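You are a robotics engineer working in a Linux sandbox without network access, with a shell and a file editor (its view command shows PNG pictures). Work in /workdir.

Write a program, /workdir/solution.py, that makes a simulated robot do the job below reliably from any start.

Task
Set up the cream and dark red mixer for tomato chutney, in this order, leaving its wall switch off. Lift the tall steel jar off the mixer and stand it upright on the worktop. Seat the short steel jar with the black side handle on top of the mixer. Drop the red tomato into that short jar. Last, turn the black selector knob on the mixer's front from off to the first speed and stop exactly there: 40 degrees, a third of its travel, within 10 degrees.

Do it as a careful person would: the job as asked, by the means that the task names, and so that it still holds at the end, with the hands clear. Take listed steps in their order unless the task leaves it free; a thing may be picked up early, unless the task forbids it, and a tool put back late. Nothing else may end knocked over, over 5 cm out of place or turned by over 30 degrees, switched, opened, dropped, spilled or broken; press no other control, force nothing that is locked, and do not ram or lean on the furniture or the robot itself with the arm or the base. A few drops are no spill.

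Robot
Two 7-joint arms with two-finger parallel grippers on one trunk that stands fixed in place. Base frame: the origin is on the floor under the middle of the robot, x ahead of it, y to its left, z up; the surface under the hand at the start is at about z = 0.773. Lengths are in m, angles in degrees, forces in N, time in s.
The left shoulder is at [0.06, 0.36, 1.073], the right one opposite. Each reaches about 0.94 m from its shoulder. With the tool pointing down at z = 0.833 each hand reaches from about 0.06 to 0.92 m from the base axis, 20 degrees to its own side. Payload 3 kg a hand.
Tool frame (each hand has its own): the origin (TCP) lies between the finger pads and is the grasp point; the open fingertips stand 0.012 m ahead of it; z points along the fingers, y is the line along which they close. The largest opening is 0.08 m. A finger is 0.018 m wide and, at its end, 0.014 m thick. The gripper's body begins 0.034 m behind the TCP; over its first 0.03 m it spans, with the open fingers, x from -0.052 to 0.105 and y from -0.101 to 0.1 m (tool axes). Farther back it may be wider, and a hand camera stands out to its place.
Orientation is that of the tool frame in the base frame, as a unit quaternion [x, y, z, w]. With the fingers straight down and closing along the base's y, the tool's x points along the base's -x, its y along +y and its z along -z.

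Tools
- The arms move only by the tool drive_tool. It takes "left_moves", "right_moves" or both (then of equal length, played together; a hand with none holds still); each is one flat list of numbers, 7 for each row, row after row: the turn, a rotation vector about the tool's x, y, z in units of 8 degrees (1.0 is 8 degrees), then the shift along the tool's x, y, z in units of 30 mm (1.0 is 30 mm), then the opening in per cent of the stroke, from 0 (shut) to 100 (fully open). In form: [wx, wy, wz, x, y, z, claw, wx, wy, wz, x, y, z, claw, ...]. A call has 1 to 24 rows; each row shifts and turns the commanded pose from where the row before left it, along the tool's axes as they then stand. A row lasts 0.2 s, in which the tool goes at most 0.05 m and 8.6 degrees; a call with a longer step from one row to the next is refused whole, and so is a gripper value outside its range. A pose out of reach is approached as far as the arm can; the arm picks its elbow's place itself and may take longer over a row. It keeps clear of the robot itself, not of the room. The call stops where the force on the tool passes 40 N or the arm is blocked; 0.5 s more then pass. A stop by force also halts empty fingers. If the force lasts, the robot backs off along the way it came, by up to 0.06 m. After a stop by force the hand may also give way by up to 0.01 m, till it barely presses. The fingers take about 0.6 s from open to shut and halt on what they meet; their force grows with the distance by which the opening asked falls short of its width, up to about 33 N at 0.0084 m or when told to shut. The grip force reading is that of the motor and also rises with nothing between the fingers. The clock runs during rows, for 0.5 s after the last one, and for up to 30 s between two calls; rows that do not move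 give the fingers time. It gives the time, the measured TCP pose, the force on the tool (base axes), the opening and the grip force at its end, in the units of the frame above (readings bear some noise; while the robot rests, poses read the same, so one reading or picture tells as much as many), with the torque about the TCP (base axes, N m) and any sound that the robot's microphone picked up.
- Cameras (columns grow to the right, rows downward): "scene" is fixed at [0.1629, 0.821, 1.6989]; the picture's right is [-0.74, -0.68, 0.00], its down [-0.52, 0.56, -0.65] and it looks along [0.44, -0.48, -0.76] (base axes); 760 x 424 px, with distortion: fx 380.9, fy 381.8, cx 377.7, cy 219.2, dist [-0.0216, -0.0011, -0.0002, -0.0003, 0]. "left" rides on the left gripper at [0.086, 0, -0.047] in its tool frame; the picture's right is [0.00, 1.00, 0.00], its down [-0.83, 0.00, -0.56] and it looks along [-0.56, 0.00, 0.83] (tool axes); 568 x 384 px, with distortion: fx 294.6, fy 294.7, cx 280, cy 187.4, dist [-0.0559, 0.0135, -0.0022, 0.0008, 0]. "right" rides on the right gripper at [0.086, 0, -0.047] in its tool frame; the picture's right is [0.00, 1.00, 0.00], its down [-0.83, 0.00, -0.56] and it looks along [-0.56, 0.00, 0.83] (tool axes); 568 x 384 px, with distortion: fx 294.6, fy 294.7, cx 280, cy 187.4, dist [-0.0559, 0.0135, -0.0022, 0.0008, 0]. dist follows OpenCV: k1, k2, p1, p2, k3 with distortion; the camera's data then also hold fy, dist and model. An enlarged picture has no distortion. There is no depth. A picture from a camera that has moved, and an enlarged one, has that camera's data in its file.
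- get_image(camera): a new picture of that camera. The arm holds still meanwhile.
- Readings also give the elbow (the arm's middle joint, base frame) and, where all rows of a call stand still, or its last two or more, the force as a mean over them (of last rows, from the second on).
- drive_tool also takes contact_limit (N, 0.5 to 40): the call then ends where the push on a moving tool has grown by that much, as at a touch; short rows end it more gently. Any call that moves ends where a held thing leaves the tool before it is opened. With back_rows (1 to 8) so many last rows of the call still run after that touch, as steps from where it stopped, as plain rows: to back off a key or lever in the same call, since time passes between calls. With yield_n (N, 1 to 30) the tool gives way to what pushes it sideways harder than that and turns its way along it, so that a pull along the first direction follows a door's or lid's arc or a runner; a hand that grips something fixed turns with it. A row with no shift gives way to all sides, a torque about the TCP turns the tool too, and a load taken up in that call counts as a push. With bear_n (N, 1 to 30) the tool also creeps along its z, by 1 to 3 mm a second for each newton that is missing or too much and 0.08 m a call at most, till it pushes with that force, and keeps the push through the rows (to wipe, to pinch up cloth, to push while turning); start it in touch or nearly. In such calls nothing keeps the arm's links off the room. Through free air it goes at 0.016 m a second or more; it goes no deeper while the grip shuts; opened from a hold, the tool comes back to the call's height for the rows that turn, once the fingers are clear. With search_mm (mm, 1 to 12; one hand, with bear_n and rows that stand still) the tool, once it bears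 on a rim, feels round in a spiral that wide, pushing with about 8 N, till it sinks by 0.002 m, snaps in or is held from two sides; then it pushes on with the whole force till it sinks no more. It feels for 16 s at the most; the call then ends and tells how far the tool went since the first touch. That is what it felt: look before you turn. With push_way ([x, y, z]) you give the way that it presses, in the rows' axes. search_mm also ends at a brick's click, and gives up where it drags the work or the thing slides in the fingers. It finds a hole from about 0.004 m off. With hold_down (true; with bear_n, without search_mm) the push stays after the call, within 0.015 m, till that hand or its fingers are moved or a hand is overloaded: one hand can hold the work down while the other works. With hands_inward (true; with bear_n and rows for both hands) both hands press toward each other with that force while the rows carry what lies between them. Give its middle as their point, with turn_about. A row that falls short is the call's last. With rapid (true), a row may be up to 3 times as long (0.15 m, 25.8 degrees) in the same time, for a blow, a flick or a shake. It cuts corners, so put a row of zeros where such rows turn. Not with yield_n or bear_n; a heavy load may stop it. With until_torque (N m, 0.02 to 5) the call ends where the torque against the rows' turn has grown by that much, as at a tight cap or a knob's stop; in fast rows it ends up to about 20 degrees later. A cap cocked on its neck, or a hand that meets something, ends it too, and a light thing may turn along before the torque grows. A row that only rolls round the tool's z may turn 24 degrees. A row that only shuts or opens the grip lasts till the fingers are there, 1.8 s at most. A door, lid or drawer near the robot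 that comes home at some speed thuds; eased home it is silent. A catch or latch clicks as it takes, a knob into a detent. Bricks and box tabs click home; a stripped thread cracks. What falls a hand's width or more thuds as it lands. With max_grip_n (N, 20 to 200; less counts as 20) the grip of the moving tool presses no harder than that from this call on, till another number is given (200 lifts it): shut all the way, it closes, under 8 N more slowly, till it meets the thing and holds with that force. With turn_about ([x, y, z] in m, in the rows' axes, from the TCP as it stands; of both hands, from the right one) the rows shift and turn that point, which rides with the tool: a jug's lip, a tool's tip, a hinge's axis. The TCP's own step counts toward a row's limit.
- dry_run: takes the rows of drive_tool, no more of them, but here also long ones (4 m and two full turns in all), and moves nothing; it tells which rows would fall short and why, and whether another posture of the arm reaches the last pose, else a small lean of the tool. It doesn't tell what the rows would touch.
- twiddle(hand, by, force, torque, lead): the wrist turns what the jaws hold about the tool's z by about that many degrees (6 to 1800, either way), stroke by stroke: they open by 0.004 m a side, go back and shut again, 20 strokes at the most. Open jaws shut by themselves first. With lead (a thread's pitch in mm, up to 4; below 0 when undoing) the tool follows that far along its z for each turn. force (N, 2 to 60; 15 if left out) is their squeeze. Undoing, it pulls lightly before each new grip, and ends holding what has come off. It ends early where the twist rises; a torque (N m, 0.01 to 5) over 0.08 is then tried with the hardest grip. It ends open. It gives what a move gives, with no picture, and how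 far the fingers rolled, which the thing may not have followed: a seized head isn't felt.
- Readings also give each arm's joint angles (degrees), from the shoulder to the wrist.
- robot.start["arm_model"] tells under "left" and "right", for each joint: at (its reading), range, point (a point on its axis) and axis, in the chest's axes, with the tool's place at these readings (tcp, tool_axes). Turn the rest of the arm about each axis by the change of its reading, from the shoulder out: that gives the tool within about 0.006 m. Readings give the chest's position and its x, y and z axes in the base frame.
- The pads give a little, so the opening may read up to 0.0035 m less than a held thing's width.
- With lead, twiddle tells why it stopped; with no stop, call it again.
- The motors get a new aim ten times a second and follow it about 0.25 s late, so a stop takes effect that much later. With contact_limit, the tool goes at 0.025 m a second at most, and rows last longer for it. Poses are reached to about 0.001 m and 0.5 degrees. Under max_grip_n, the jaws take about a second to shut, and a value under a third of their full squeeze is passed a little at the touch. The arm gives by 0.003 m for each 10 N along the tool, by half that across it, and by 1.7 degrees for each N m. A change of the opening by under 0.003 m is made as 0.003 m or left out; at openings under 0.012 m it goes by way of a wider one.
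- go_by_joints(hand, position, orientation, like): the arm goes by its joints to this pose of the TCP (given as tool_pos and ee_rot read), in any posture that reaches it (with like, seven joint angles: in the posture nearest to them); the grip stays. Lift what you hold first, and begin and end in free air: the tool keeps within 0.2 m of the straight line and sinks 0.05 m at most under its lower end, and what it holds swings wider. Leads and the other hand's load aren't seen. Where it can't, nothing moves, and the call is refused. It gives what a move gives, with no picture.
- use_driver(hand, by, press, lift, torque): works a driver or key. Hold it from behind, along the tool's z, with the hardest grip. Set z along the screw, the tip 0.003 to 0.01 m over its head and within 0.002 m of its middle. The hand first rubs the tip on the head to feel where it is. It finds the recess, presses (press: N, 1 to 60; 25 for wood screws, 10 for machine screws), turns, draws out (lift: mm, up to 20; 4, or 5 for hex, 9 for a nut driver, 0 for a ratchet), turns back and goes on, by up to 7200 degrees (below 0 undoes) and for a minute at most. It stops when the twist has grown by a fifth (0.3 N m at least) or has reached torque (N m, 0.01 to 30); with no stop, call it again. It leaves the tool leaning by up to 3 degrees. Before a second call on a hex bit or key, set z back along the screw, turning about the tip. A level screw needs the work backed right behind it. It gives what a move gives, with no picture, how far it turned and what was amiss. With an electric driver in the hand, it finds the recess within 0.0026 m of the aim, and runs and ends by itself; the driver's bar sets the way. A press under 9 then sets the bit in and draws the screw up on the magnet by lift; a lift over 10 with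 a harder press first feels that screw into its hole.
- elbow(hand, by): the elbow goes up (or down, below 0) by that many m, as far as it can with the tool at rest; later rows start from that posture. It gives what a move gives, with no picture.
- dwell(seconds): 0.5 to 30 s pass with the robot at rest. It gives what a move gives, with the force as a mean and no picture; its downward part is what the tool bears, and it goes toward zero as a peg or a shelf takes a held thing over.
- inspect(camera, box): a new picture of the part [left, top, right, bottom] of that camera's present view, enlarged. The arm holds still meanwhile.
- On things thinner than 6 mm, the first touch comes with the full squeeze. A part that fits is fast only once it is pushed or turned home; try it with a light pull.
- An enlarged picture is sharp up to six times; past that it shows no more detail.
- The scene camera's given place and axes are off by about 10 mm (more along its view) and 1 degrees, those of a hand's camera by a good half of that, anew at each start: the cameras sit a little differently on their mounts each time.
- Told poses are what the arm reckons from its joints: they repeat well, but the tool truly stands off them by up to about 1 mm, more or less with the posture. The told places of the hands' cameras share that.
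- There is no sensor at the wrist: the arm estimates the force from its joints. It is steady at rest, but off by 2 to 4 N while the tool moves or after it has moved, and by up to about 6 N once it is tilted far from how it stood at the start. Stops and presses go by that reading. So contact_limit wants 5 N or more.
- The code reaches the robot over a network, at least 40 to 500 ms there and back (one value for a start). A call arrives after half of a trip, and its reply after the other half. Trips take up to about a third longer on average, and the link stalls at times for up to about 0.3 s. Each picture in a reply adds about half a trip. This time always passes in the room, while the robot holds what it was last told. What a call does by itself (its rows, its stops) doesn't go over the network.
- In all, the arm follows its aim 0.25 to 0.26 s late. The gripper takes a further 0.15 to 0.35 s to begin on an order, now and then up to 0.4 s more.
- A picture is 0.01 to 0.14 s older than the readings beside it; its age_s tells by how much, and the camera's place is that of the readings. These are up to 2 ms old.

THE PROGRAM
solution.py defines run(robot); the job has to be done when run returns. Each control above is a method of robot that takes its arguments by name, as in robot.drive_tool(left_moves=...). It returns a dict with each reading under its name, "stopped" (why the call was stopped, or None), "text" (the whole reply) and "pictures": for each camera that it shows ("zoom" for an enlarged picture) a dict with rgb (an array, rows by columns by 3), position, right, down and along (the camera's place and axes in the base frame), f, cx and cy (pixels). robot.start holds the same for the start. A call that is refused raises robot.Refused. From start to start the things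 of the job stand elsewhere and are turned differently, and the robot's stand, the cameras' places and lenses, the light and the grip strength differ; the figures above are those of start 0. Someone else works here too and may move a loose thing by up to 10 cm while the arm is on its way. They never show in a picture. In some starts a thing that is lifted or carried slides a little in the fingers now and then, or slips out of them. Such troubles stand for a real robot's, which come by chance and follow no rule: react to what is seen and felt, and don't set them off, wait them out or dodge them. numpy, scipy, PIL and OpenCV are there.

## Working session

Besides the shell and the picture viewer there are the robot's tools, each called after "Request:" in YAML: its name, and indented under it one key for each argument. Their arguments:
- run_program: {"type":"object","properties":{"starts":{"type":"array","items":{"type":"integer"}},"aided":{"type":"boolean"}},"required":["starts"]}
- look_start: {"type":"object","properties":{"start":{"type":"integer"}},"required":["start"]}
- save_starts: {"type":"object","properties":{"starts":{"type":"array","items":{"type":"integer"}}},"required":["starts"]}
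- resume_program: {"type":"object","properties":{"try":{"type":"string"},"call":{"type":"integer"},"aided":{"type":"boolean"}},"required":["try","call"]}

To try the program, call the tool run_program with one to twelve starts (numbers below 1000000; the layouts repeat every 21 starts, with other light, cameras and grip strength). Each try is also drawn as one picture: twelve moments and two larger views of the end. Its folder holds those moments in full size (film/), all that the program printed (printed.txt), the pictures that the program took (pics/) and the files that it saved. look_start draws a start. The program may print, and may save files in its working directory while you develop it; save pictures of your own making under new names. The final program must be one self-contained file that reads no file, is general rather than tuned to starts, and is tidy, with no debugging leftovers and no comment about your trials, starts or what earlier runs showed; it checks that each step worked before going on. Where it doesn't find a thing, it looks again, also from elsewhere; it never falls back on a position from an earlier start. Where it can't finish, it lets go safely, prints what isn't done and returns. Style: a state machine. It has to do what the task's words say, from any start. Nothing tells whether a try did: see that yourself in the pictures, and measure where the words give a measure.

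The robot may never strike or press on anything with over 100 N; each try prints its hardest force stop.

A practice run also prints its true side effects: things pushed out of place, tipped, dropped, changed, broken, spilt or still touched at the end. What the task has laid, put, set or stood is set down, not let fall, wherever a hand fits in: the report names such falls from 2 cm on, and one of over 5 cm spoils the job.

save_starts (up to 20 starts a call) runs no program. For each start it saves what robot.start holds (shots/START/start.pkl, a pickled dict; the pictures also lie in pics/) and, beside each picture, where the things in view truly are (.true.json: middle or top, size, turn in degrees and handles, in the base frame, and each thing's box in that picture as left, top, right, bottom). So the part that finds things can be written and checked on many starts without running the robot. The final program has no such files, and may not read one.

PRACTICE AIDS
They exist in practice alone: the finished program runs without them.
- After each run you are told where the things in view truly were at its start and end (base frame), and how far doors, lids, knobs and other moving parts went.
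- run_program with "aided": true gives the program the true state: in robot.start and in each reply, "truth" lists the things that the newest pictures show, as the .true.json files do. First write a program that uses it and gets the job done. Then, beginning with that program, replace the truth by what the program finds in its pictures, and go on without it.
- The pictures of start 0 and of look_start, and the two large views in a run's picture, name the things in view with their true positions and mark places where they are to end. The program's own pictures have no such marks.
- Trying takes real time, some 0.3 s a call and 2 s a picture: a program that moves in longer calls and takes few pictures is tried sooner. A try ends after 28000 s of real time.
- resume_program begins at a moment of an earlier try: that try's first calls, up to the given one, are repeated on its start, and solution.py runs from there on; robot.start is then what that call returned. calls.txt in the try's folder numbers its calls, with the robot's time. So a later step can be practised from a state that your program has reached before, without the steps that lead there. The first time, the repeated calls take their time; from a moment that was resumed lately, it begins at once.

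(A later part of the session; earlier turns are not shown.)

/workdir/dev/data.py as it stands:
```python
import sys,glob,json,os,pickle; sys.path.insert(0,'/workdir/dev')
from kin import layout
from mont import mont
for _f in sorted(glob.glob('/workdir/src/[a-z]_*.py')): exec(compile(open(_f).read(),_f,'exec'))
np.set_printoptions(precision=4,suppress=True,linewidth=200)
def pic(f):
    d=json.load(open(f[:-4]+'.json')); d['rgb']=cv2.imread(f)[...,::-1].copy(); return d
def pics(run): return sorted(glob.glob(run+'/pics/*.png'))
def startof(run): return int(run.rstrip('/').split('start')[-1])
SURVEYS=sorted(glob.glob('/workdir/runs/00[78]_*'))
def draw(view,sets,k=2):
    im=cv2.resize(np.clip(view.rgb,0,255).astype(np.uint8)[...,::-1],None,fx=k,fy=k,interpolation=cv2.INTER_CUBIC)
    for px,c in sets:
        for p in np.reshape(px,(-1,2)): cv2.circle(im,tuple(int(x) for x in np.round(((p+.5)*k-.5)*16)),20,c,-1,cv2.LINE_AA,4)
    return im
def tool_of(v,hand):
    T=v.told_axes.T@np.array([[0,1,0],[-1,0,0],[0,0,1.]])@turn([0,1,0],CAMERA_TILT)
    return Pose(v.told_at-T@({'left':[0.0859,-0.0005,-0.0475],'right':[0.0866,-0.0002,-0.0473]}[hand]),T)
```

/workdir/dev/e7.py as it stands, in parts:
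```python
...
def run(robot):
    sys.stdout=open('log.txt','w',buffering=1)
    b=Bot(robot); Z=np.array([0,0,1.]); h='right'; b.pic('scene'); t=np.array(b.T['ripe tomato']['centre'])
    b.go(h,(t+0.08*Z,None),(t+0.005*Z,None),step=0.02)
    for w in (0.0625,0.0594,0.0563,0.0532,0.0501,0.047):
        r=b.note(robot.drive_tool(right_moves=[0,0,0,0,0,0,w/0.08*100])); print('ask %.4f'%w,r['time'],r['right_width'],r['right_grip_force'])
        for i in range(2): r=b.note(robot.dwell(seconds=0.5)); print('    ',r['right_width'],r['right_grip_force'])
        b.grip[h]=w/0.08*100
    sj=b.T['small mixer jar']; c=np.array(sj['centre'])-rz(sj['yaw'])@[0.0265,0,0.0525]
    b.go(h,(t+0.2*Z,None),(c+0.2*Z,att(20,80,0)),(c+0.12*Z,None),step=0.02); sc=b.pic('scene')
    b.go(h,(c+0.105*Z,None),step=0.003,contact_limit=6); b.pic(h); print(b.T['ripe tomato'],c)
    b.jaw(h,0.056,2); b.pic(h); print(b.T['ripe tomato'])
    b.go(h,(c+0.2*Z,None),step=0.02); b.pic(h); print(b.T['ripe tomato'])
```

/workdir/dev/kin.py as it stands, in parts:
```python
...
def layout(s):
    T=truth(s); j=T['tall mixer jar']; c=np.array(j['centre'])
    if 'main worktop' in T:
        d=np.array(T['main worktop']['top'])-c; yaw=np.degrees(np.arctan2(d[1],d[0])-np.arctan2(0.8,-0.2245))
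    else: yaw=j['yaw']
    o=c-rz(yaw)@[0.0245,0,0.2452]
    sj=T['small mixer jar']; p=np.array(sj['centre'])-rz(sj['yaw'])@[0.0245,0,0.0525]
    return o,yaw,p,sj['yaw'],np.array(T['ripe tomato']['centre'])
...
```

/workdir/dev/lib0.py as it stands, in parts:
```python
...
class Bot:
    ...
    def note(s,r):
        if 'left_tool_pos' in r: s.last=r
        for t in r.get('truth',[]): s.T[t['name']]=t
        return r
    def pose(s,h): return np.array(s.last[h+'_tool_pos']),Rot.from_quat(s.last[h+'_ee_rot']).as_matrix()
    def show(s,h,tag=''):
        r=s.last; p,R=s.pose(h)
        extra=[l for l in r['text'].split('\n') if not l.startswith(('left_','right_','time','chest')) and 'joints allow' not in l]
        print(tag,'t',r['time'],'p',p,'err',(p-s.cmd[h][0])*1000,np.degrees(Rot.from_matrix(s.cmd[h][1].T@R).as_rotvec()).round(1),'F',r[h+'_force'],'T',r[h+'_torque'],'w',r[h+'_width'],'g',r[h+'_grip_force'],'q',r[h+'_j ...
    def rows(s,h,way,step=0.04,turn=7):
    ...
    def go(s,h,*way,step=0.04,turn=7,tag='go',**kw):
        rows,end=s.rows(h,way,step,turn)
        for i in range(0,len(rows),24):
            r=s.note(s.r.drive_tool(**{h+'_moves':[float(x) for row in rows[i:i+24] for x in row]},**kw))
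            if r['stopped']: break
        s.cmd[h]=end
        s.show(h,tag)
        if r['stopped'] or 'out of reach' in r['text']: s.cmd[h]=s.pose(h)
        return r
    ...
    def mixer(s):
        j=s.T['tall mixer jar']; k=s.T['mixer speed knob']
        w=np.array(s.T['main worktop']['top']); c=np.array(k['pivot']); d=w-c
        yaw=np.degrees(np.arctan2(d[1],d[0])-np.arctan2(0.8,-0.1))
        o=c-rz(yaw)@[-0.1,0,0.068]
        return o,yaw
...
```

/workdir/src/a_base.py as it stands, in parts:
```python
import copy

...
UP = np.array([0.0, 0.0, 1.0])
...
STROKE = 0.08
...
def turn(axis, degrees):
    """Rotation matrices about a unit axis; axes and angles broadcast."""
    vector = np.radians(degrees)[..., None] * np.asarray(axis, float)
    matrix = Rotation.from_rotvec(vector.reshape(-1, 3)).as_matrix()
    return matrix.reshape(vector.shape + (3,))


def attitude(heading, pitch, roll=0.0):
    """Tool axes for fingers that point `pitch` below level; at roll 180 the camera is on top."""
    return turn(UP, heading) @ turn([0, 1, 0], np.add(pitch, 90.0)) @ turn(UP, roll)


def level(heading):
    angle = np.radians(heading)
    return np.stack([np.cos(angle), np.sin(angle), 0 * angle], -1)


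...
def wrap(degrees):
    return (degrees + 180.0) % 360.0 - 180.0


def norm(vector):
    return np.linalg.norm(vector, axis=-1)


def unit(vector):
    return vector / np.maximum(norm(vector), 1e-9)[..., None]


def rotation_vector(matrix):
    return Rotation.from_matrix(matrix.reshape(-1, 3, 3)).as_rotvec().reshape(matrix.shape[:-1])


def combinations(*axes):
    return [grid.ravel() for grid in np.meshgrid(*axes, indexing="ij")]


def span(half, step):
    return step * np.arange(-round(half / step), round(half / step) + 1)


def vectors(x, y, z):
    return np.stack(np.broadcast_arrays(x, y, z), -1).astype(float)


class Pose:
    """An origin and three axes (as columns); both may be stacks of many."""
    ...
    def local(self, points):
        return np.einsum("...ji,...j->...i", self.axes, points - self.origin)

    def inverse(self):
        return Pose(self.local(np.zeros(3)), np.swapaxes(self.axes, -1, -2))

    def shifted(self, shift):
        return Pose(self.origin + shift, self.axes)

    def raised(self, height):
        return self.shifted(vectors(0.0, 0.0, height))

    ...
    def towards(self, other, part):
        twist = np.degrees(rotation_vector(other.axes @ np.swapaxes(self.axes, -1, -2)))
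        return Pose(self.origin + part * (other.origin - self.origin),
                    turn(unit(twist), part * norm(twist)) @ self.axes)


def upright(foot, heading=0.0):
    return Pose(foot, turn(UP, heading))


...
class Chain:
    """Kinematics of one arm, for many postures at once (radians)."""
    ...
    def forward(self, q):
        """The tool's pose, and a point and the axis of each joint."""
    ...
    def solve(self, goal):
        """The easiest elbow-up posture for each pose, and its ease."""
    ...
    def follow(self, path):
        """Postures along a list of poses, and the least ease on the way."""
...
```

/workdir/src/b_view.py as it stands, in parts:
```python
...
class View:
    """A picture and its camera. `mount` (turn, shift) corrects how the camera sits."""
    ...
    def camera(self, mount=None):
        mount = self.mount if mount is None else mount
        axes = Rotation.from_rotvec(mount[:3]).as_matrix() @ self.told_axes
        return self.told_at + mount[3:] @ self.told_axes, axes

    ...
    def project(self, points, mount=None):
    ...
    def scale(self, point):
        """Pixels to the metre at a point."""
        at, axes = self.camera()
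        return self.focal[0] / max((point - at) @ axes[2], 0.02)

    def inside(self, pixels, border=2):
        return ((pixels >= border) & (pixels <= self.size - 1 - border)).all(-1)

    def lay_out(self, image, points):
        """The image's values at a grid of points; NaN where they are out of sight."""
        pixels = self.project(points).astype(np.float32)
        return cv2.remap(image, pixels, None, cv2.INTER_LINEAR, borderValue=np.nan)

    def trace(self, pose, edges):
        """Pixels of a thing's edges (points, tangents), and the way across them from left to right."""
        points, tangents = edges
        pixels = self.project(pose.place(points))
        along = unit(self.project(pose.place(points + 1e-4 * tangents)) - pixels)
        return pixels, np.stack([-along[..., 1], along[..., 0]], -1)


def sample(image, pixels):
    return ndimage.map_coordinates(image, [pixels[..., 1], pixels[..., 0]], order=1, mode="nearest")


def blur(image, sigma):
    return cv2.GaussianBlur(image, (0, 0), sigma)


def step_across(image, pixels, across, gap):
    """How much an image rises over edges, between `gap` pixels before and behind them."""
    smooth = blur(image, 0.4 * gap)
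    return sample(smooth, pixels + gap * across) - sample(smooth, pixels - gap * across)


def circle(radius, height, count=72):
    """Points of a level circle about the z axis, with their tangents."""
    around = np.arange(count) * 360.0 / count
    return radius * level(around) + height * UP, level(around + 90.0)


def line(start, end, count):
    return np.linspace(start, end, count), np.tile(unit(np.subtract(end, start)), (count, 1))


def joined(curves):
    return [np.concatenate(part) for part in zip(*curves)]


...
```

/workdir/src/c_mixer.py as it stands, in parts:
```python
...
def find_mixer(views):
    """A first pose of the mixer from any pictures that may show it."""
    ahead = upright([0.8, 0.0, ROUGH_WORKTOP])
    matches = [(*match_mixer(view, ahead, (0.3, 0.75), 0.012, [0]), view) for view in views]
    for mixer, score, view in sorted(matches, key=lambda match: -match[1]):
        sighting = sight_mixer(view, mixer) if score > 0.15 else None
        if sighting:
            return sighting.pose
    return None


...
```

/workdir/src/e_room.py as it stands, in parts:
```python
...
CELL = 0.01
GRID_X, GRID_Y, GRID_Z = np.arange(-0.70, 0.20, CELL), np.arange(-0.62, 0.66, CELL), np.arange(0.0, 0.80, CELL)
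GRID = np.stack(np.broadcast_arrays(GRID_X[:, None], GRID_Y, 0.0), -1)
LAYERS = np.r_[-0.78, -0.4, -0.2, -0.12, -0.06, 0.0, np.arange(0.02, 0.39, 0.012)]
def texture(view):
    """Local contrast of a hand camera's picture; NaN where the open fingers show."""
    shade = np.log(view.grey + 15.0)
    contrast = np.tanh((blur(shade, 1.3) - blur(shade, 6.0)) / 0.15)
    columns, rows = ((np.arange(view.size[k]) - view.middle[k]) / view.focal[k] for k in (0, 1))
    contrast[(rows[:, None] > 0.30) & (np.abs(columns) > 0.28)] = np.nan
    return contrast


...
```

```bash
cd /workdir && cat > src/d_things.py <<'EOF'


# ---------------------------------------------------------------- jars, tomato and knob
# A jar's pose has the origin at its foot and the x axis towards its handle.

Ring = namedtuple("Ring", "radius height")
SHORT_RIM, TALL_RIM, SEAT_FLOOR = Ring(0.0547, 0.104), Ring(0.066, 0.169), Ring(0.055, SEAT_HEIGHT)
WALL_RADIUS = 0.0500
LID_DOME = 0.189
TOMATO_RADIUS = 0.0265
TOMATO_MIDDLE = 0.020
JAR = dict(ro=0.0547, ri=0.0497, rh=0.104, bl=0.028, bw=0.0045, bh=0.038, hr=0.0055, hh=0.042)


def find_ring(views, ring, around, reach, step=0.0015, least=0.45):
    """The foot of the upright thing near `around` that shows this pale ring; None if there is none."""
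    offsets = vectors(span(reach[0] + ring.radius, step)[:, None], span(reach[1] + ring.radius, step), 0.0)
    grid = around.place(offsets) + ring.height * UP
    spokes = vectors(span(ring.radius + 0.004, step)[:, None], span(ring.radius + 0.004, step), 0.0)
    edge = np.exp(-0.5 * ((norm(spokes) - ring.radius - 0.0005) / 0.001) ** 2)
    band = np.abs(norm(spokes) - ring.radius + 0.005) < 0.003
    scores = []
    for view in views:
        pale = blur(np.log(view.rgb.min(2) + 15.0), max(0.5 * step * view.scale(grid.mean((0, 1))), 0.5))
        slope = np.stack(np.gradient(blur(view.lay_out(pale, grid), 0.0015 / step), step), -1)
        slope = np.nan_to_num(slope / (norm(slope)[..., None] + 20.0))
        outward = sum(cv2.filter2D(slope[..., k], -1, edge * unit(spokes)[..., k] / edge.sum()) for k in (0, 1))
        tint = np.nan_to_num(view.lay_out(np.ptp(view.rgb, axis=2) / (view.rgb.max(2) + 20.0), grid))
        scores.append(-outward - cv2.filter2D(np.maximum(tint - 0.15, 0), -1, 1.5 * band / band.sum()))
    score = np.sort(scores, 0)[-3:].mean(0)
    trace("ring", ring.radius, round(float(score.max()), 2))
    if score.max() < least:
        return None
    peak = norm(offsets - offsets.reshape(-1, 3)[score.argmax()]) < 0.005
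    return around.place(np.average(offsets[peak], 0, np.maximum(score[peak] - 0.85 * score.max(), 0)))


def find_handle(views, foot):
    """The heading of the short jar's handle, from its two edges and those of the blade in line with it."""
    headings = np.arange(0.0, 360.0, 2.0)
    bars = [(np.arange(0.060, 0.095, 0.003), 0.0072, 0.088), (span(0.026, 0.002), 0.0045, 0.038)]
    score = 0.0
    for view in views:
        shade = blur(view.shade, max(0.0005 * view.scale(foot), 0.6))
        for radii, half_width, height in bars:
            sides = np.multiply.outer([half_width - 0.0015, half_width + 0.0015], [-1.0, 1.0])
            points = vectors(radii[:, None], sides[..., None, None], height)
            inner, outer = sample(shade, view.project(upright(foot, headings).place(points)))
            left, right = np.abs(np.tanh((outer - inner) / 0.15).mean(1))
            score = score + np.sqrt(left * right) + 0.25 * (left + right)
    return headings[score.argmax()]


def rim_match(view, jars, gap):
    """How well each of many poses of the short jar puts its rim on a bright band of the picture."""
    score = 0.0
    for radius, weight in ((JAR['ro'], -0.6), (JAR['ri'], 0.4)):
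        pixels, across = view.trace(jars[:, None], circle(radius, JAR['rh']))
        score = score + weight * np.tanh(step_across(view.shade, pixels, across, gap) / 0.6) * view.inside(pixels)
    return score.mean(1)


def blade_match(view, jars, gap):
    """How well each of many poses of the short jar puts its blade's outline on edges of the picture."""
    corners = vectors(JAR['bl'] * np.array([1, 1, -1, -1, 1]), JAR['bw'] * np.array([-1, 1, 1, -1, -1]), JAR['bh'])
    outline = [line(corners[k], corners[k + 1], (5, 14)[k % 2]) for k in range(4)]
    pixels, across = view.trace(jars[:, None], joined(outline + [circle(JAR['hr'], JAR['hh'], 12)]))
    down, right = np.gradient(blur(view.shade, 0.7))
    weight = 1.0 / (right ** 2 + down ** 2 + 0.03 ** 2)
    straight, slanted = (sample(blur(part * weight, 0.5 * gap), pixels) for part in (right ** 2 - down ** 2, 2 * right * down))
    return (straight * (across[..., 0] ** 2 - across[..., 1] ** 2) + slanted * 2 * across.prod(-1)).mean(1)


def tomato_red(view):
    red, green, blue = np.moveaxis(blur(view.rgb, 0.8), -1, 0)
    return (red > 1.55 * np.maximum(green, blue) + 8.0) & (np.abs(green - blue - 0.04 * red) < 0.15 * red)


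def find_tomato(views, worktop):
    """The middle of the round red patch of a tomato's size on which most views agree; None if there is none."""
    found = []
    for view in views:
        mask = ndimage.binary_opening(ndimage.binary_fill_holes(tomato_red(view)), iterations=2)
        for outline in cv2.findContours(mask.astype(np.uint8), cv2.RETR_EXTERNAL, cv2.CHAIN_APPROX_NONE)[0]:
            rays = view.rays(cv2.convexHull(outline).astype(float))
            axis = unit(np.linalg.lstsq(rays, np.ones(len(rays)), rcond=None)[0])
            distance = (worktop + TOMATO_MIDDLE - view.at[2]) / min(axis[2], -1e-3)
            radii = distance * norm(np.cross(rays, axis)) / TOMATO_RADIUS
            if len(radii) >= 8 and abs(radii.mean() - 1.0) < 0.2 and radii.std() < 0.12:
                found.append(view.at + distance * axis)
    found = np.reshape(found, (-1, 3))
    together = norm(found[:, None] - found) < 0.008
    if not len(found) or together.sum(1).max() < min(2, len(views)):
        return None
    return found[together[together.sum(1).argmax()]].mean(0)


def tomato_in_jar(view, foot):
    x, y = span(0.036, 0.002)[:, None], span(0.036, 0.002)
    red = view.lay_out((view.red > 0.25 * view.rgb[..., 0] + 6.0).astype(np.float32), foot + vectors(x, y, 0.06))
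    trace("red share", np.nan_to_num(red)[np.hypot(x, y) < 0.036].mean())
    return np.nan_to_num(red)[np.hypot(x, y) < 0.036].mean() > 0.08


def read_knob(view, mixer):
    """Degrees by which the white mark on the knob's face is turned clockwise from upright; None if unseen."""
    face = vectors(0.0, span(0.016, 0.0002)[:, None], span(0.016, 0.0002))
    pale = np.nan_to_num(view.lay_out(view.rgb.min(2), mixer.place(KNOB_FACE + face))) * (norm(face) < 0.016)
    labels, count = ndimage.label(pale > 0.5 * (pale.max() + np.median(pale)) + 5.0)
    if not count:
        return None
    mark = face[labels == 1 + np.bincount(labels.ravel())[1:].argmax()]
    _, sizes, ways = np.linalg.svd(mark - mark.mean(0), full_matrices=False)
    trace("mark", len(mark), sizes / np.sqrt(len(mark)), mark.mean(0))
    if len(mark) < 60 or sizes[0] < 2.0 * sizes[1]:
        return None
    way = ways[0] * np.sign(ways[0] @ mark.mean(0))
    return np.degrees(np.arctan2(-way[1], way[2]))
EOF
python3 - <<'EOF'
s=open('/workdir/src/e_room.py').read()
s=s.replace('''    shade = np.log(view.grey + 15.0)
    contrast = np.tanh((blur(shade, 1.3) - blur(shade, 6.0)) / 0.15)''','''    contrast = np.tanh((blur(view.shade, 1.3) - blur(view.shade, 6.0)) / 0.15)''')
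s=s.replace("GRID = np.stack(np.broadcast_arrays(GRID_X[:, None], GRID_Y, 0.0), -1)","GRID = vectors(GRID_X[:, None], GRID_Y, 0.0)")
s+='''

# Things of known shape as upright cylinders: x in the thing's own axes, radius, height.
MIXER_SHAPE = [(0.0, 0.104, 0.05), (0.0, 0.094, 0.11), (0.0, 0.083, 0.16), (0.0, 0.068, COLLAR_TOP)]
KNOB_SHAPE = [(-0.105, 0.024, 0.09)]
TALL_SHAPE = [(0.0, 0.071, 0.19), (0.0, 0.018, 0.213), (0.095, 0.025, 0.165)]
SHORT_SHAPE = [(0.0, 0.055, 0.107), (0.082, 0.022, 0.10)]
TOMATO_SHAPE = [(0.0, 0.028, 0.046)]
WALL, CEILING = 0.14, 0.78


def posts(shape, pose):
    """A shape's cylinders where `pose` puts them, each as the middle of its top and its radius."""
    return [(pose.place([x, 0.0, height]), radius) for x, radius, height in shape] if pose else []


def post_distance(points, top, radius):
    beside, above = norm((points - top)[..., :2]) - radius, (points - top)[..., 2]
    return np.hypot(np.maximum(beside, 0), np.maximum(above, 0)) + np.minimum(np.maximum(beside, above), 0)


class Room:
    """Distances to what stands round the mixer: a relief of the clutter, and posts for the known things."""

    def __init__(self, mixer, heights=np.zeros(GRID.shape[:2])):
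        self.frame, self.posts = mixer, []
        x = GRID_X[:, None, None]
        solid = (GRID_Z <= heights[..., None] + 0.004) | (x > WALL) | ((GRID_Z > CEILING) & (x > -0.36))
        self.field = ndimage.distance_transform_edt(~solid, CELL)

    def plus(self, *more):
        room = copy.copy(self)
        room.posts = sum(more, self.posts)
        return room

    def distance(self, points):
        cells = (self.frame.local(points) - [GRID_X[0], GRID_Y[0], 0.0]) / CELL
        distance = ndimage.map_coordinates(self.field, np.moveaxis(cells, -1, 0), order=1, mode="nearest")
        for post in self.posts:
            distance = np.minimum(distance, post_distance(points, *post))
        return distance


def clutter(heights, mixer, known):
    """A relief without the known things, slimmed by the margin that stereo matching adds."""
    heights = ndimage.grey_erosion(heights, 3)
    for top, radius in known:
        near = norm((mixer.place(GRID) - top)[..., :2]) < radius + 0.032
        heights = np.where(near & (heights < mixer.local(top)[2] + 0.03), 0.0, heights)
    return heights
'''
open('/workdir/src/e_room.py','w').write(s)
EOF
cat > src/f_arm.py <<'EOF'


# ---------------------------------------------------------------- moving an arm

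class Setback(Exception):
    """A step did not go as planned."""


# Balls that cover the hand in the tool's axes: x, y, z, radius, the clearance wanted, the way that the jaws move it.
HAND_BALLS = np.array(
    [(0.0, side * y, z, radius, 0.008, side) for side in (-1, 1) for y, z, radius in ((0.007, 0.003, 0.011), (0.013, -0.02, 0.014))]
    + [(0.0, y, z, radius, 0.02, 0) for y in span(0.078, 0.039) for z, radius in ((-0.058, 0.025), (-0.085, 0.03))]
    + [(-0.028, 0.0, -0.062, 0.024, 0.02, 0), (0.048, 0.0, -0.065, 0.025, 0.02, 0), (0.084, 0.0, -0.06, 0.027, 0.02, 0)]
    + [(0.0, 0.0, z, 0.056, 0.035, 0) for z in (-0.135, -0.185, -0.235)])
RADII = np.r_[HAND_BALLS[:, 3], 0.065, 0.065, 0.08, 0.08, 0.09]
WANTED = np.r_[HAND_BALLS[:, 4], np.full(5, 0.04)]


class Arm:
    """One arm with its gripper and camera."""

    def __init__(self, robot, hand):
        self.robot, self.hand, self.side = robot, hand, 1.0 if hand == "left" else -1.0
        self.chain, self.mount = Chain(robot.start, hand), np.zeros(6)
        self.note(robot.start)
        self.aim, self.opening = self.pose, min(self.width, STROKE)

    def note(self, reply):
        def reading(name):
            return reply[self.hand + "_" + name]

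        self.pose = Pose(reading("tool_pos"), Rotation.from_quat(reading("ee_rot")).as_matrix())
        self.posture = np.radians(reading("joint angles"))
        self.width, self.squeeze = reading("width"), reading("grip_force")
        return reply

    def bearing(self, point):
        return bearing(point - self.chain.shoulder)

    def balls(self, postures, opening):
        """Middles of the balls that cover hand, wrist and forearm."""
        tool, points, axes = self.chain.forward(postures)
        hand = HAND_BALLS[:, :3] + vectors(0.0, 0.5 * opening * HAND_BALLS[:, 5], 0.0)
        hand = tool.origin[..., None, :] + hand @ np.swapaxes(tool.axes, -1, -2)
        elbow, wrist, across = points[..., 3, :], points[..., 5, :], 0.05 * axes[..., 5, :]
        arm = [wrist + across, wrist - across] + [wrist + part * (elbow - wrist) for part in (0.3, 0.65, 1.0)]
        return np.concatenate([hand, np.stack(arm, -2)], -2)

    def drive(self, steps, **options):
        rows = [float(x) for step in steps for x in (*step, 100.0 * self.opening / STROKE)]
        return self.note(self.robot.drive_tool(**{self.hand + "_moves": rows}, **options))

    def glide(self, goal, pace, **options):
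        """Eases along a straight line at up to `pace` metres a row; tells why it stopped short, if it did."""
        start = self.aim
        shift, twist = goal.origin - start.origin, np.degrees(rotation_vector(start.axes.T @ goal.axes))
        count = int(1.6 * max(norm(shift) / pace, norm(twist) / min(2.0 + 150.0 * pace, 8.0))) + 1
        calls = -(-count // 24)
        ramp = 0.5 - 0.5 * np.cos(np.linspace(0.0, np.pi, -(-count // calls) + 1))
        for call in range(calls):
            parts = (call + ramp) / calls
            reply = self.drive([(b - a) * np.r_[twist / 8.0, shift @ start.towards(goal, a).axes / 0.03]
                                for a, b in zip(parts, parts[1:])], **options)
            if "out of reach" in reply["text"]:
                self.aim = self.pose
                raise Setback("a pose was out of reach")
            if reply["stopped"]:
                part = (self.pose.origin - start.origin) @ shift / max(shift @ shift, 1e-9)
                self.aim = start.towards(goal, part) if norm(shift) > 0.005 else self.pose
                return reply["stopped"]
        self.aim = goal
        return None

    def move(self, *goals, pace=0.03):
        for goal in goals:
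            if self.glide(goal, pace):
                raise Setback("a move was stopped")

    def feel(self, goal):
        """Creeps towards a pose and tells whether it met something; a touch counts once it is felt twice."""
        touch = None
        for _ in range(6):
            stopped = self.glide(goal, 0.005, contact_limit=6.0)
            if not stopped:
                return False
            if "was asked" not in stopped:
                raise Setback("a careful move was stopped")
            if touch is not None and norm(self.pose.origin - touch) < 0.004:
                break
            touch = self.pose.origin
            self.move(self.aim.shifted(0.003 * unit(self.aim.origin - goal.origin)))
        return True

    def travel(self, goal, room, *detours):
        """Takes the empty hand to a pose by its joints, directly if that is clear, else by a detour."""
        end, ease = self.chain.solve(goal)
        if ease < 0:
            raise Setback("a pose was out of reach")
        halfway = self.chain.forward(0.5 * (self.posture + end))[0]
        for detour in (None, halfway.raised(0.05), halfway.raised(0.12), *detours):
            stops = [(detour, self.chain.solve(detour)[0]), (goal, end)] if detour else [(goal, end)]
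            corners = [self.posture] + [posture for _, posture in stops]
            way = np.concatenate([np.linspace(a, b, 16)[1:] for a, b in zip(corners, corners[1:])])
            margins = ((room.distance(self.balls(way, self.opening)) - RADII) / np.maximum(WANTED, 0.025)).min(1)
            trace("travel", len(stops), margins.min(), ease)
            if margins.min() < min(1.0, 0.8 * margins[0], 0.8 * margins[-1], margins[0], margins[-1]):
                continue
            try:
                for stop in stops:
                    self.swing(*stop)
                return
            except self.robot.Refused as refusal:
                trace("refused", refusal)
                continue
        raise Setback("no clear way was found")

    def swing(self, goal, posture):
        reply = self.note(self.robot.go_by_joints(
            hand=self.hand, position=goal.origin.tolist(), like=np.degrees(posture).tolist(),
            orientation=Rotation.from_matrix(np.array(goal.axes)).as_quat().tolist()))
        self.aim = self.pose if reply["stopped"] else goal
        if reply["stopped"]:
            raise Setback("a move was stopped")

    def set_jaws(self, opening):
        self.opening = opening
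        self.drive(np.zeros((2, 6)))

    def look(self):
        return View(self.note(self.robot.get_image(camera=self.hand))["pictures"][self.hand], self.mount)

    def enlarge(self, view, middle, radius):
        pixel, half = view.project(middle), radius * view.scale(middle)
        if not view.inside(pixel):
            raise Setback("a thing was out of sight")
        box = np.clip([pixel - half, pixel + half], 0, view.size).astype(int).ravel().tolist()
        return View(self.robot.inspect(camera=self.hand, box=box)["pictures"]["zoom"], self.mount)
EOF
sed -i 's/^import copy$/import copy\nfrom collections import namedtuple/' src/a_base.py
sed -i 's/return Rotation.from_matrix(matrix.reshape(-1, 3, 3))/return Rotation.from_matrix(np.array(matrix).reshape(-1, 3, 3))/' src/a_base.py
cat > src/g_plan.py <<'EOF'


# ---------------------------------------------------------------- choosing grips and ways

LID_OPENING, RIM_OPENING, KNOB_OPENING = 0.06, 0.03, 0.055
PITCHES = np.arange(45.0, 91.0, 5.0)
FIRST_SPEED = 40.0


def comfort(margin):
    """A steep penalty for a margin near zero that fades out beyond one."""
    return -np.exp(-2.5 * np.maximum(margin, -4.0))


class Plans:
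    """Candidate ways for the tool, given as named stacks of poses and rated for reach and clearance."""

    def __init__(self, arm, room, opening, liking, **poses):
        self.poses = poses
        keys = list(poses.values())
        path = [a.towards(b, part) for a, b in zip(keys, keys[1:]) for part in (0.0, 0.5)] + keys[-1:]
        postures, self.ease = arm.chain.follow(path)
        self.balls = arm.balls(postures, opening)
        self.margin = ((room.distance(self.balls) - RADII) / WANTED).min((0, 2))
        self.merit = comfort(self.ease / 25.0) + comfort(self.margin) + liking

    def best(self, what):
        index = self.merit.argmax()
        trace("plan", what, len(self.merit), self.merit[index], self.ease[index], self.margin[index], [(name, np.degrees(np.arcsin(-pose[index].axes[2, 2])).round(), bearing(pose[index].axes[:, 1]).round()) for name, pose in self.poses.items() if name in ('grip', 'place')])
        if self.ease[index] < 0 or self.merit[index] < -3.0:
            raise Setback("there is no way to " + what)
        return SimpleNamespace(**{name: pose[index] for name, pose in self.poses.items()})

    def merit_beside(self, jars):
        """The best merit that is left for each of many places of the tall jar."""
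        merits = []
        for index in np.argsort(-self.merit)[:150]:
            balls = self.balls[:, index, :, None]
            distance = np.min([post_distance(balls, *post) for post in posts(TALL_SHAPE, jars)], (0, 1))
            merits.append(self.merit[index] + comfort(((distance.T - RADII) / (WANTED + 0.02)).min(1)))
        return np.max(merits, 0)


def carry_margin(room, shape, start, end):
    """How well the underside of a load clears the room on a straight way."""
    feet = joined([circle(radius + 0.01, 0.0, 8)[0] + [x, 0.0, 0.0]] for x, radius, _ in shape)[0]
    return np.min([room.distance(start.towards(end, part)[:, None].place(feet)).min(1)
                   for part in np.linspace(0.0, 1.0, 12)], 0) / 0.03


def tall_jar_plans(arm, room, jar, spots, later):
    """Ways to lift the tall jar by its lid's knob to one of the spots, leaving room for the `later` plans."""
    spot, swing = combinations(np.arange(len(spots)), span(45, 15))
    ends = upright(spots[spot], jar.heading + arm.bearing(spots[spot]) - arm.bearing(jar.origin) + swing)
    liking = sum(plans.merit_beside(ends) for plans in later) - 0.0005 * np.abs(swing)
    for x, radius, _ in TALL_SHAPE:
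        girth = ends[:, None].place(circle(radius, 0.04, 12)[0] + [x, 0.0, 0.0])
        liking = liking + comfort((room.distance(girth).min(1) - 0.012) / 0.02)
    liking = liking - 0.15 * norm(ends.origin - jar.origin)
    end, pitch, skew = combinations(np.argsort(-liking)[:160], PITCHES[::2], [-20.0, 0.0, 20.0])
    low = 0.012 * np.sin(np.radians(pitch)) + 0.009 * np.cos(np.radians(pitch))
    grip = Pose(jar.place(vectors(0, 0, LID_DOME + low + 0.003)), attitude(arm.bearing(jar.origin) + skew, pitch, 180.0))
    rise = max(room.frame.origin[2] + COLLAR_TOP + 0.035 - jar.origin[2], 0.05)
    over = ends[end].raised(jar.origin[2] + rise - ends.origin[0, 2])
    liking = liking[end] + comfort(carry_margin(room, TALL_SHAPE, jar.raised(rise), over)) + 0.002 * np.minimum(pitch - 70, 0)
    return Plans(arm, room, LID_OPENING, liking, entry=grip.raised(rise), grip=grip, lift=grip.raised(rise),
                 over=over @ jar.inverse() @ grip, place=ends[end] @ jar.inverse() @ grip)


def short_jar_plans(arm, room, jar, seat):
    """Ways to pinch the short jar's wall beside the hand and to carry it onto the seat."""
    pitch, skew, side, end_skew, height = combinations(PITCHES[1:], span(90, 15), [-1.0, 1.0], span(40, 20), [0.07, 0.12])
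    heading = arm.bearing(jar.origin) + skew - jar.heading
    depth = 0.037 * np.sin(np.radians(pitch)) - 0.019 * np.cos(np.radians(pitch)) - 0.005
    held = Pose(WALL_RADIUS * level(heading + 90.0 * side) + vectors(0, 0, SHORT_RIM.height - depth),
                attitude(heading, pitch, 180.0))
    seated = upright(seat, arm.bearing(seat) + end_skew - heading)
    lifted = upright(jar.origin, jar.heading).raised(seat[2] + height - jar.origin[2])
    from_handle = np.abs(wrap(heading + 90.0 * side))
    liking = (comfort((from_handle - 35.0) / 20.0) + 12.0 * (np.minimum(depth, 0.027) - 0.027) - 0.3 * height
              + comfort(carry_margin(room, SHORT_SHAPE, lifted, seated.raised(0.06))))
    grip = jar @ held
    return Plans(arm, room, RIM_OPENING, liking, entry=(lifted @ held).raised(0.03), grip=grip, lift=lifted @ held,
                 over=seated.raised(0.06) @ held, place=seated @ held)


def tomato_plans(arm, room, tomato, seat):
    """Ways to take the tomato round its middle and to bring it into the mouth of the seated jar."""
    pitch, skew, roll, end_pitch, end_roll = combinations(np.arange(60.0, 121.0, 10.0), span(60, 30),
                                                          np.arange(-60.0, 181.0, 30.0), [65.0, 75.0, 85.0], [0.0, 165.0])
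    grip = Pose(tomato + 0.002 * UP, attitude(arm.bearing(tomato) + skew, pitch, arm.side * roll))
    place = Pose(seat + (SHORT_RIM.height - 0.005) * UP, attitude(arm.bearing(seat), end_pitch, arm.side * end_roll))
    lift = grip.raised(place.origin[:, 2] + 0.065 - grip.origin[:, 2])
    slant = np.abs(grip.axes[:, 2, 1])
    liking = -0.003 * (np.abs(pitch - 90.0) + 85.0 - end_pitch) - 0.5 * slant - 0.001 * np.abs(roll - end_roll)
    return Plans(arm, room, STROKE, liking, entry=lift, grip=grip, lift=lift, over=place.raised(0.065), place=place)


def knob_plans(arm, room, mixer, by):
    """Ways to take the knob between the fingers, from the front and above, and to turn it `by` degrees."""
    pitch, lean = combinations(PITCHES[:-3], span(20, 5))
    knob, axis = mixer.place(KNOB), mixer.axes[:, 0]
    grip = Pose(knob, turn(axis, lean - 0.5 * by) @ attitude(mixer.heading, pitch))
    turned = grip.turned(turn(axis, by), knob)
    near, clear = (pose.shifted(-0.06 * pose.axes[..., 2]) for pose in (grip, turned))
    return Plans(arm, room, KNOB_OPENING, -0.003 * np.abs(pitch - 58.0) - 0.002 * np.abs(lean),
                 entry=near.raised(0.2), near=near, grip=grip, turned=turned, clear=clear, leave=clear.raised(0.2))
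EOF
cat > dev/t_plan.py <<'EOF'
import builtins
LOG=[]
builtins.trace=lambda *a:LOG.append(a)
from data import *
import time
def kitchen():
    h=np.zeros(GRID.shape[:2]); X,Y=GRID[...,0],GRID[...,1]
    def cyl(x,y,r,z): h[np.hypot(X-x,Y-y)<r+0.012]=np.maximum(h,z)[np.hypot(X-x,Y-y)<r+0.012]
    h[(Y<-0.18)&(X>-0.44)&(X<0)]=0.11
    cyl(-.05,.18,.027,.075); cyl(-.11,.3,.015,.175); cyl(-.22,.33,.054,.086); cyl(-.17,-.4,.1,.3); cyl(.07,.34,.05,.2); cyl(-.4,.5,.058,.04)
    for t in np.linspace(0,1,20): cyl(-.25-.16*t,-.36+.1*t,.012,.29); cyl(-.1-.19*t,.45,.01,.2)
    return h
def case(s,rng=None):
    st=pickle.load(open(f'/workdir/shots/{s}/start.pkl','rb')); o,yaw,sj,sy,tom=layout(s); m=upright(o,yaw)
    arm=Arm(SimpleNamespace(start=st),'left' if o[1]>-0.02 else 'right')
    base=Room(m,kitchen()).plus(posts(MIXER_SHAPE,m)); seat=m.place([0,0,SEAT_HEIGHT]); jar=upright(sj,sy); K=posts(KNOB_SHAPE,m)
    TP=posts(TOMATO_SHAPE,upright(tom-0.02*UP)); SP=posts(SHORT_SHAPE,jar); seated=posts([(0,0.105,0.107)],upright(seat))
    def later(room): return [short_jar_plans(arm,room.plus(K,TP),jar,seat),tomato_plans(arm,room.plus(K),tom,seat),knob_plans(arm,room.plus(seated),m,40)]
    t=time.time(); L=later(base); t1=time.time()
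    G=GRID[::3,::3].reshape(-1,3); G=G[(G[:,0]>-0.47)&(G[:,1]<0.4)&(G[:,1]>-0.3)]; r=base.plus(K,TP,SP); spots=m.place(G); spots=spots[r.distance(spots+0.1*UP)>0.085]
    LOG.clear()
    try:
        p=tall_jar_plans(arm,r,upright(seat,yaw),spots,L).best('tall'); end=p.place@p.grip.inverse()@upright(seat,yaw); t2=time.time()
        for P,n in zip(later(base.plus(posts(TALL_SHAPE,end))),('short','tom','knob')): P.best(n)
    except Setback as e: print(e); t2=t1
    print(s,arm.hand[0],m.local(end.origin)[:2].round(2),'t %.0f %.0f'%(t1-t,t2-t1),' | '.join('%s %.2f e%.0f m%.1f p%s'%(l[1],l[3],l[4],l[5],'/'.join('%d'%x[1] for x in l[6])) for l in LOG))
for s in (map(int,sys.argv[1:]) if sys.argv[1:] else range(21)): case(s)
EOF
sed -i 's/^from collections import namedtuple$/from collections import namedtuple\nfrom types import SimpleNamespace/' src/a_base.py; cd dev; timeout 550 python3 t_plan.py
```

```text
0 r [-0.46  0.34] t 2 7 tall -2.46 e33 m3.4 p55/55 | short -0.13 e31 m2.3 p75/75 | tom -0.38 e36 m0.6 p70/65 | knob -0.94 e5 m0.5 p36
1 r [-0.46  0.31] t 2 5 tall -1.73 e41 m3.4 p55/55 | short -0.12 e30 m2.8 p80/80 | tom -0.27 e28 m0.8 p80/75 | knob -0.67 e11 m0.5 p36
2 r [-0.46  0.1 ] t 2 6 tall -2.81 e14 m2.4 p75/75 | short -0.10 e38 m1.7 p80/80 | tom -0.23 e43 m0.7 p70/85 | knob -1.14 e6 m0.2 p39
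3 r [-0.46  0.31] t 2 6 tall -2.13 e33 m2.8 p65/65 | short -0.14 e27 m2.5 p85/85 | tom -0.34 e23 m0.8 p60/75 | knob -0.94 e5 m0.5 p36
there is no way to tallTraceback (most recent call last):
  File "/workdir/dev/t_plan.py", line 27, in <module>
    for s in (map(int,sys.argv[1:]) if sys.argv[1:] else range(21)): case(s)
                                                                     ~~~~^^^
  File "/workdir/dev/t_plan.py", line 26, in case
    print(s,arm.hand[0],m.local(end.origin)[:2].round(2),'t %.0f %.0f'%(t1-t,t2-t1),' | '.join('%s %.2f e%.0f m%.1f p%s'%(l[1],l[3],l[4],l[5],'/'.join('%d'%x[1] for x in l[6])) for l in LOG))
                                ^^^
UnboundLocalError: cannot access local variable 'end' where it is not associated with a value
```

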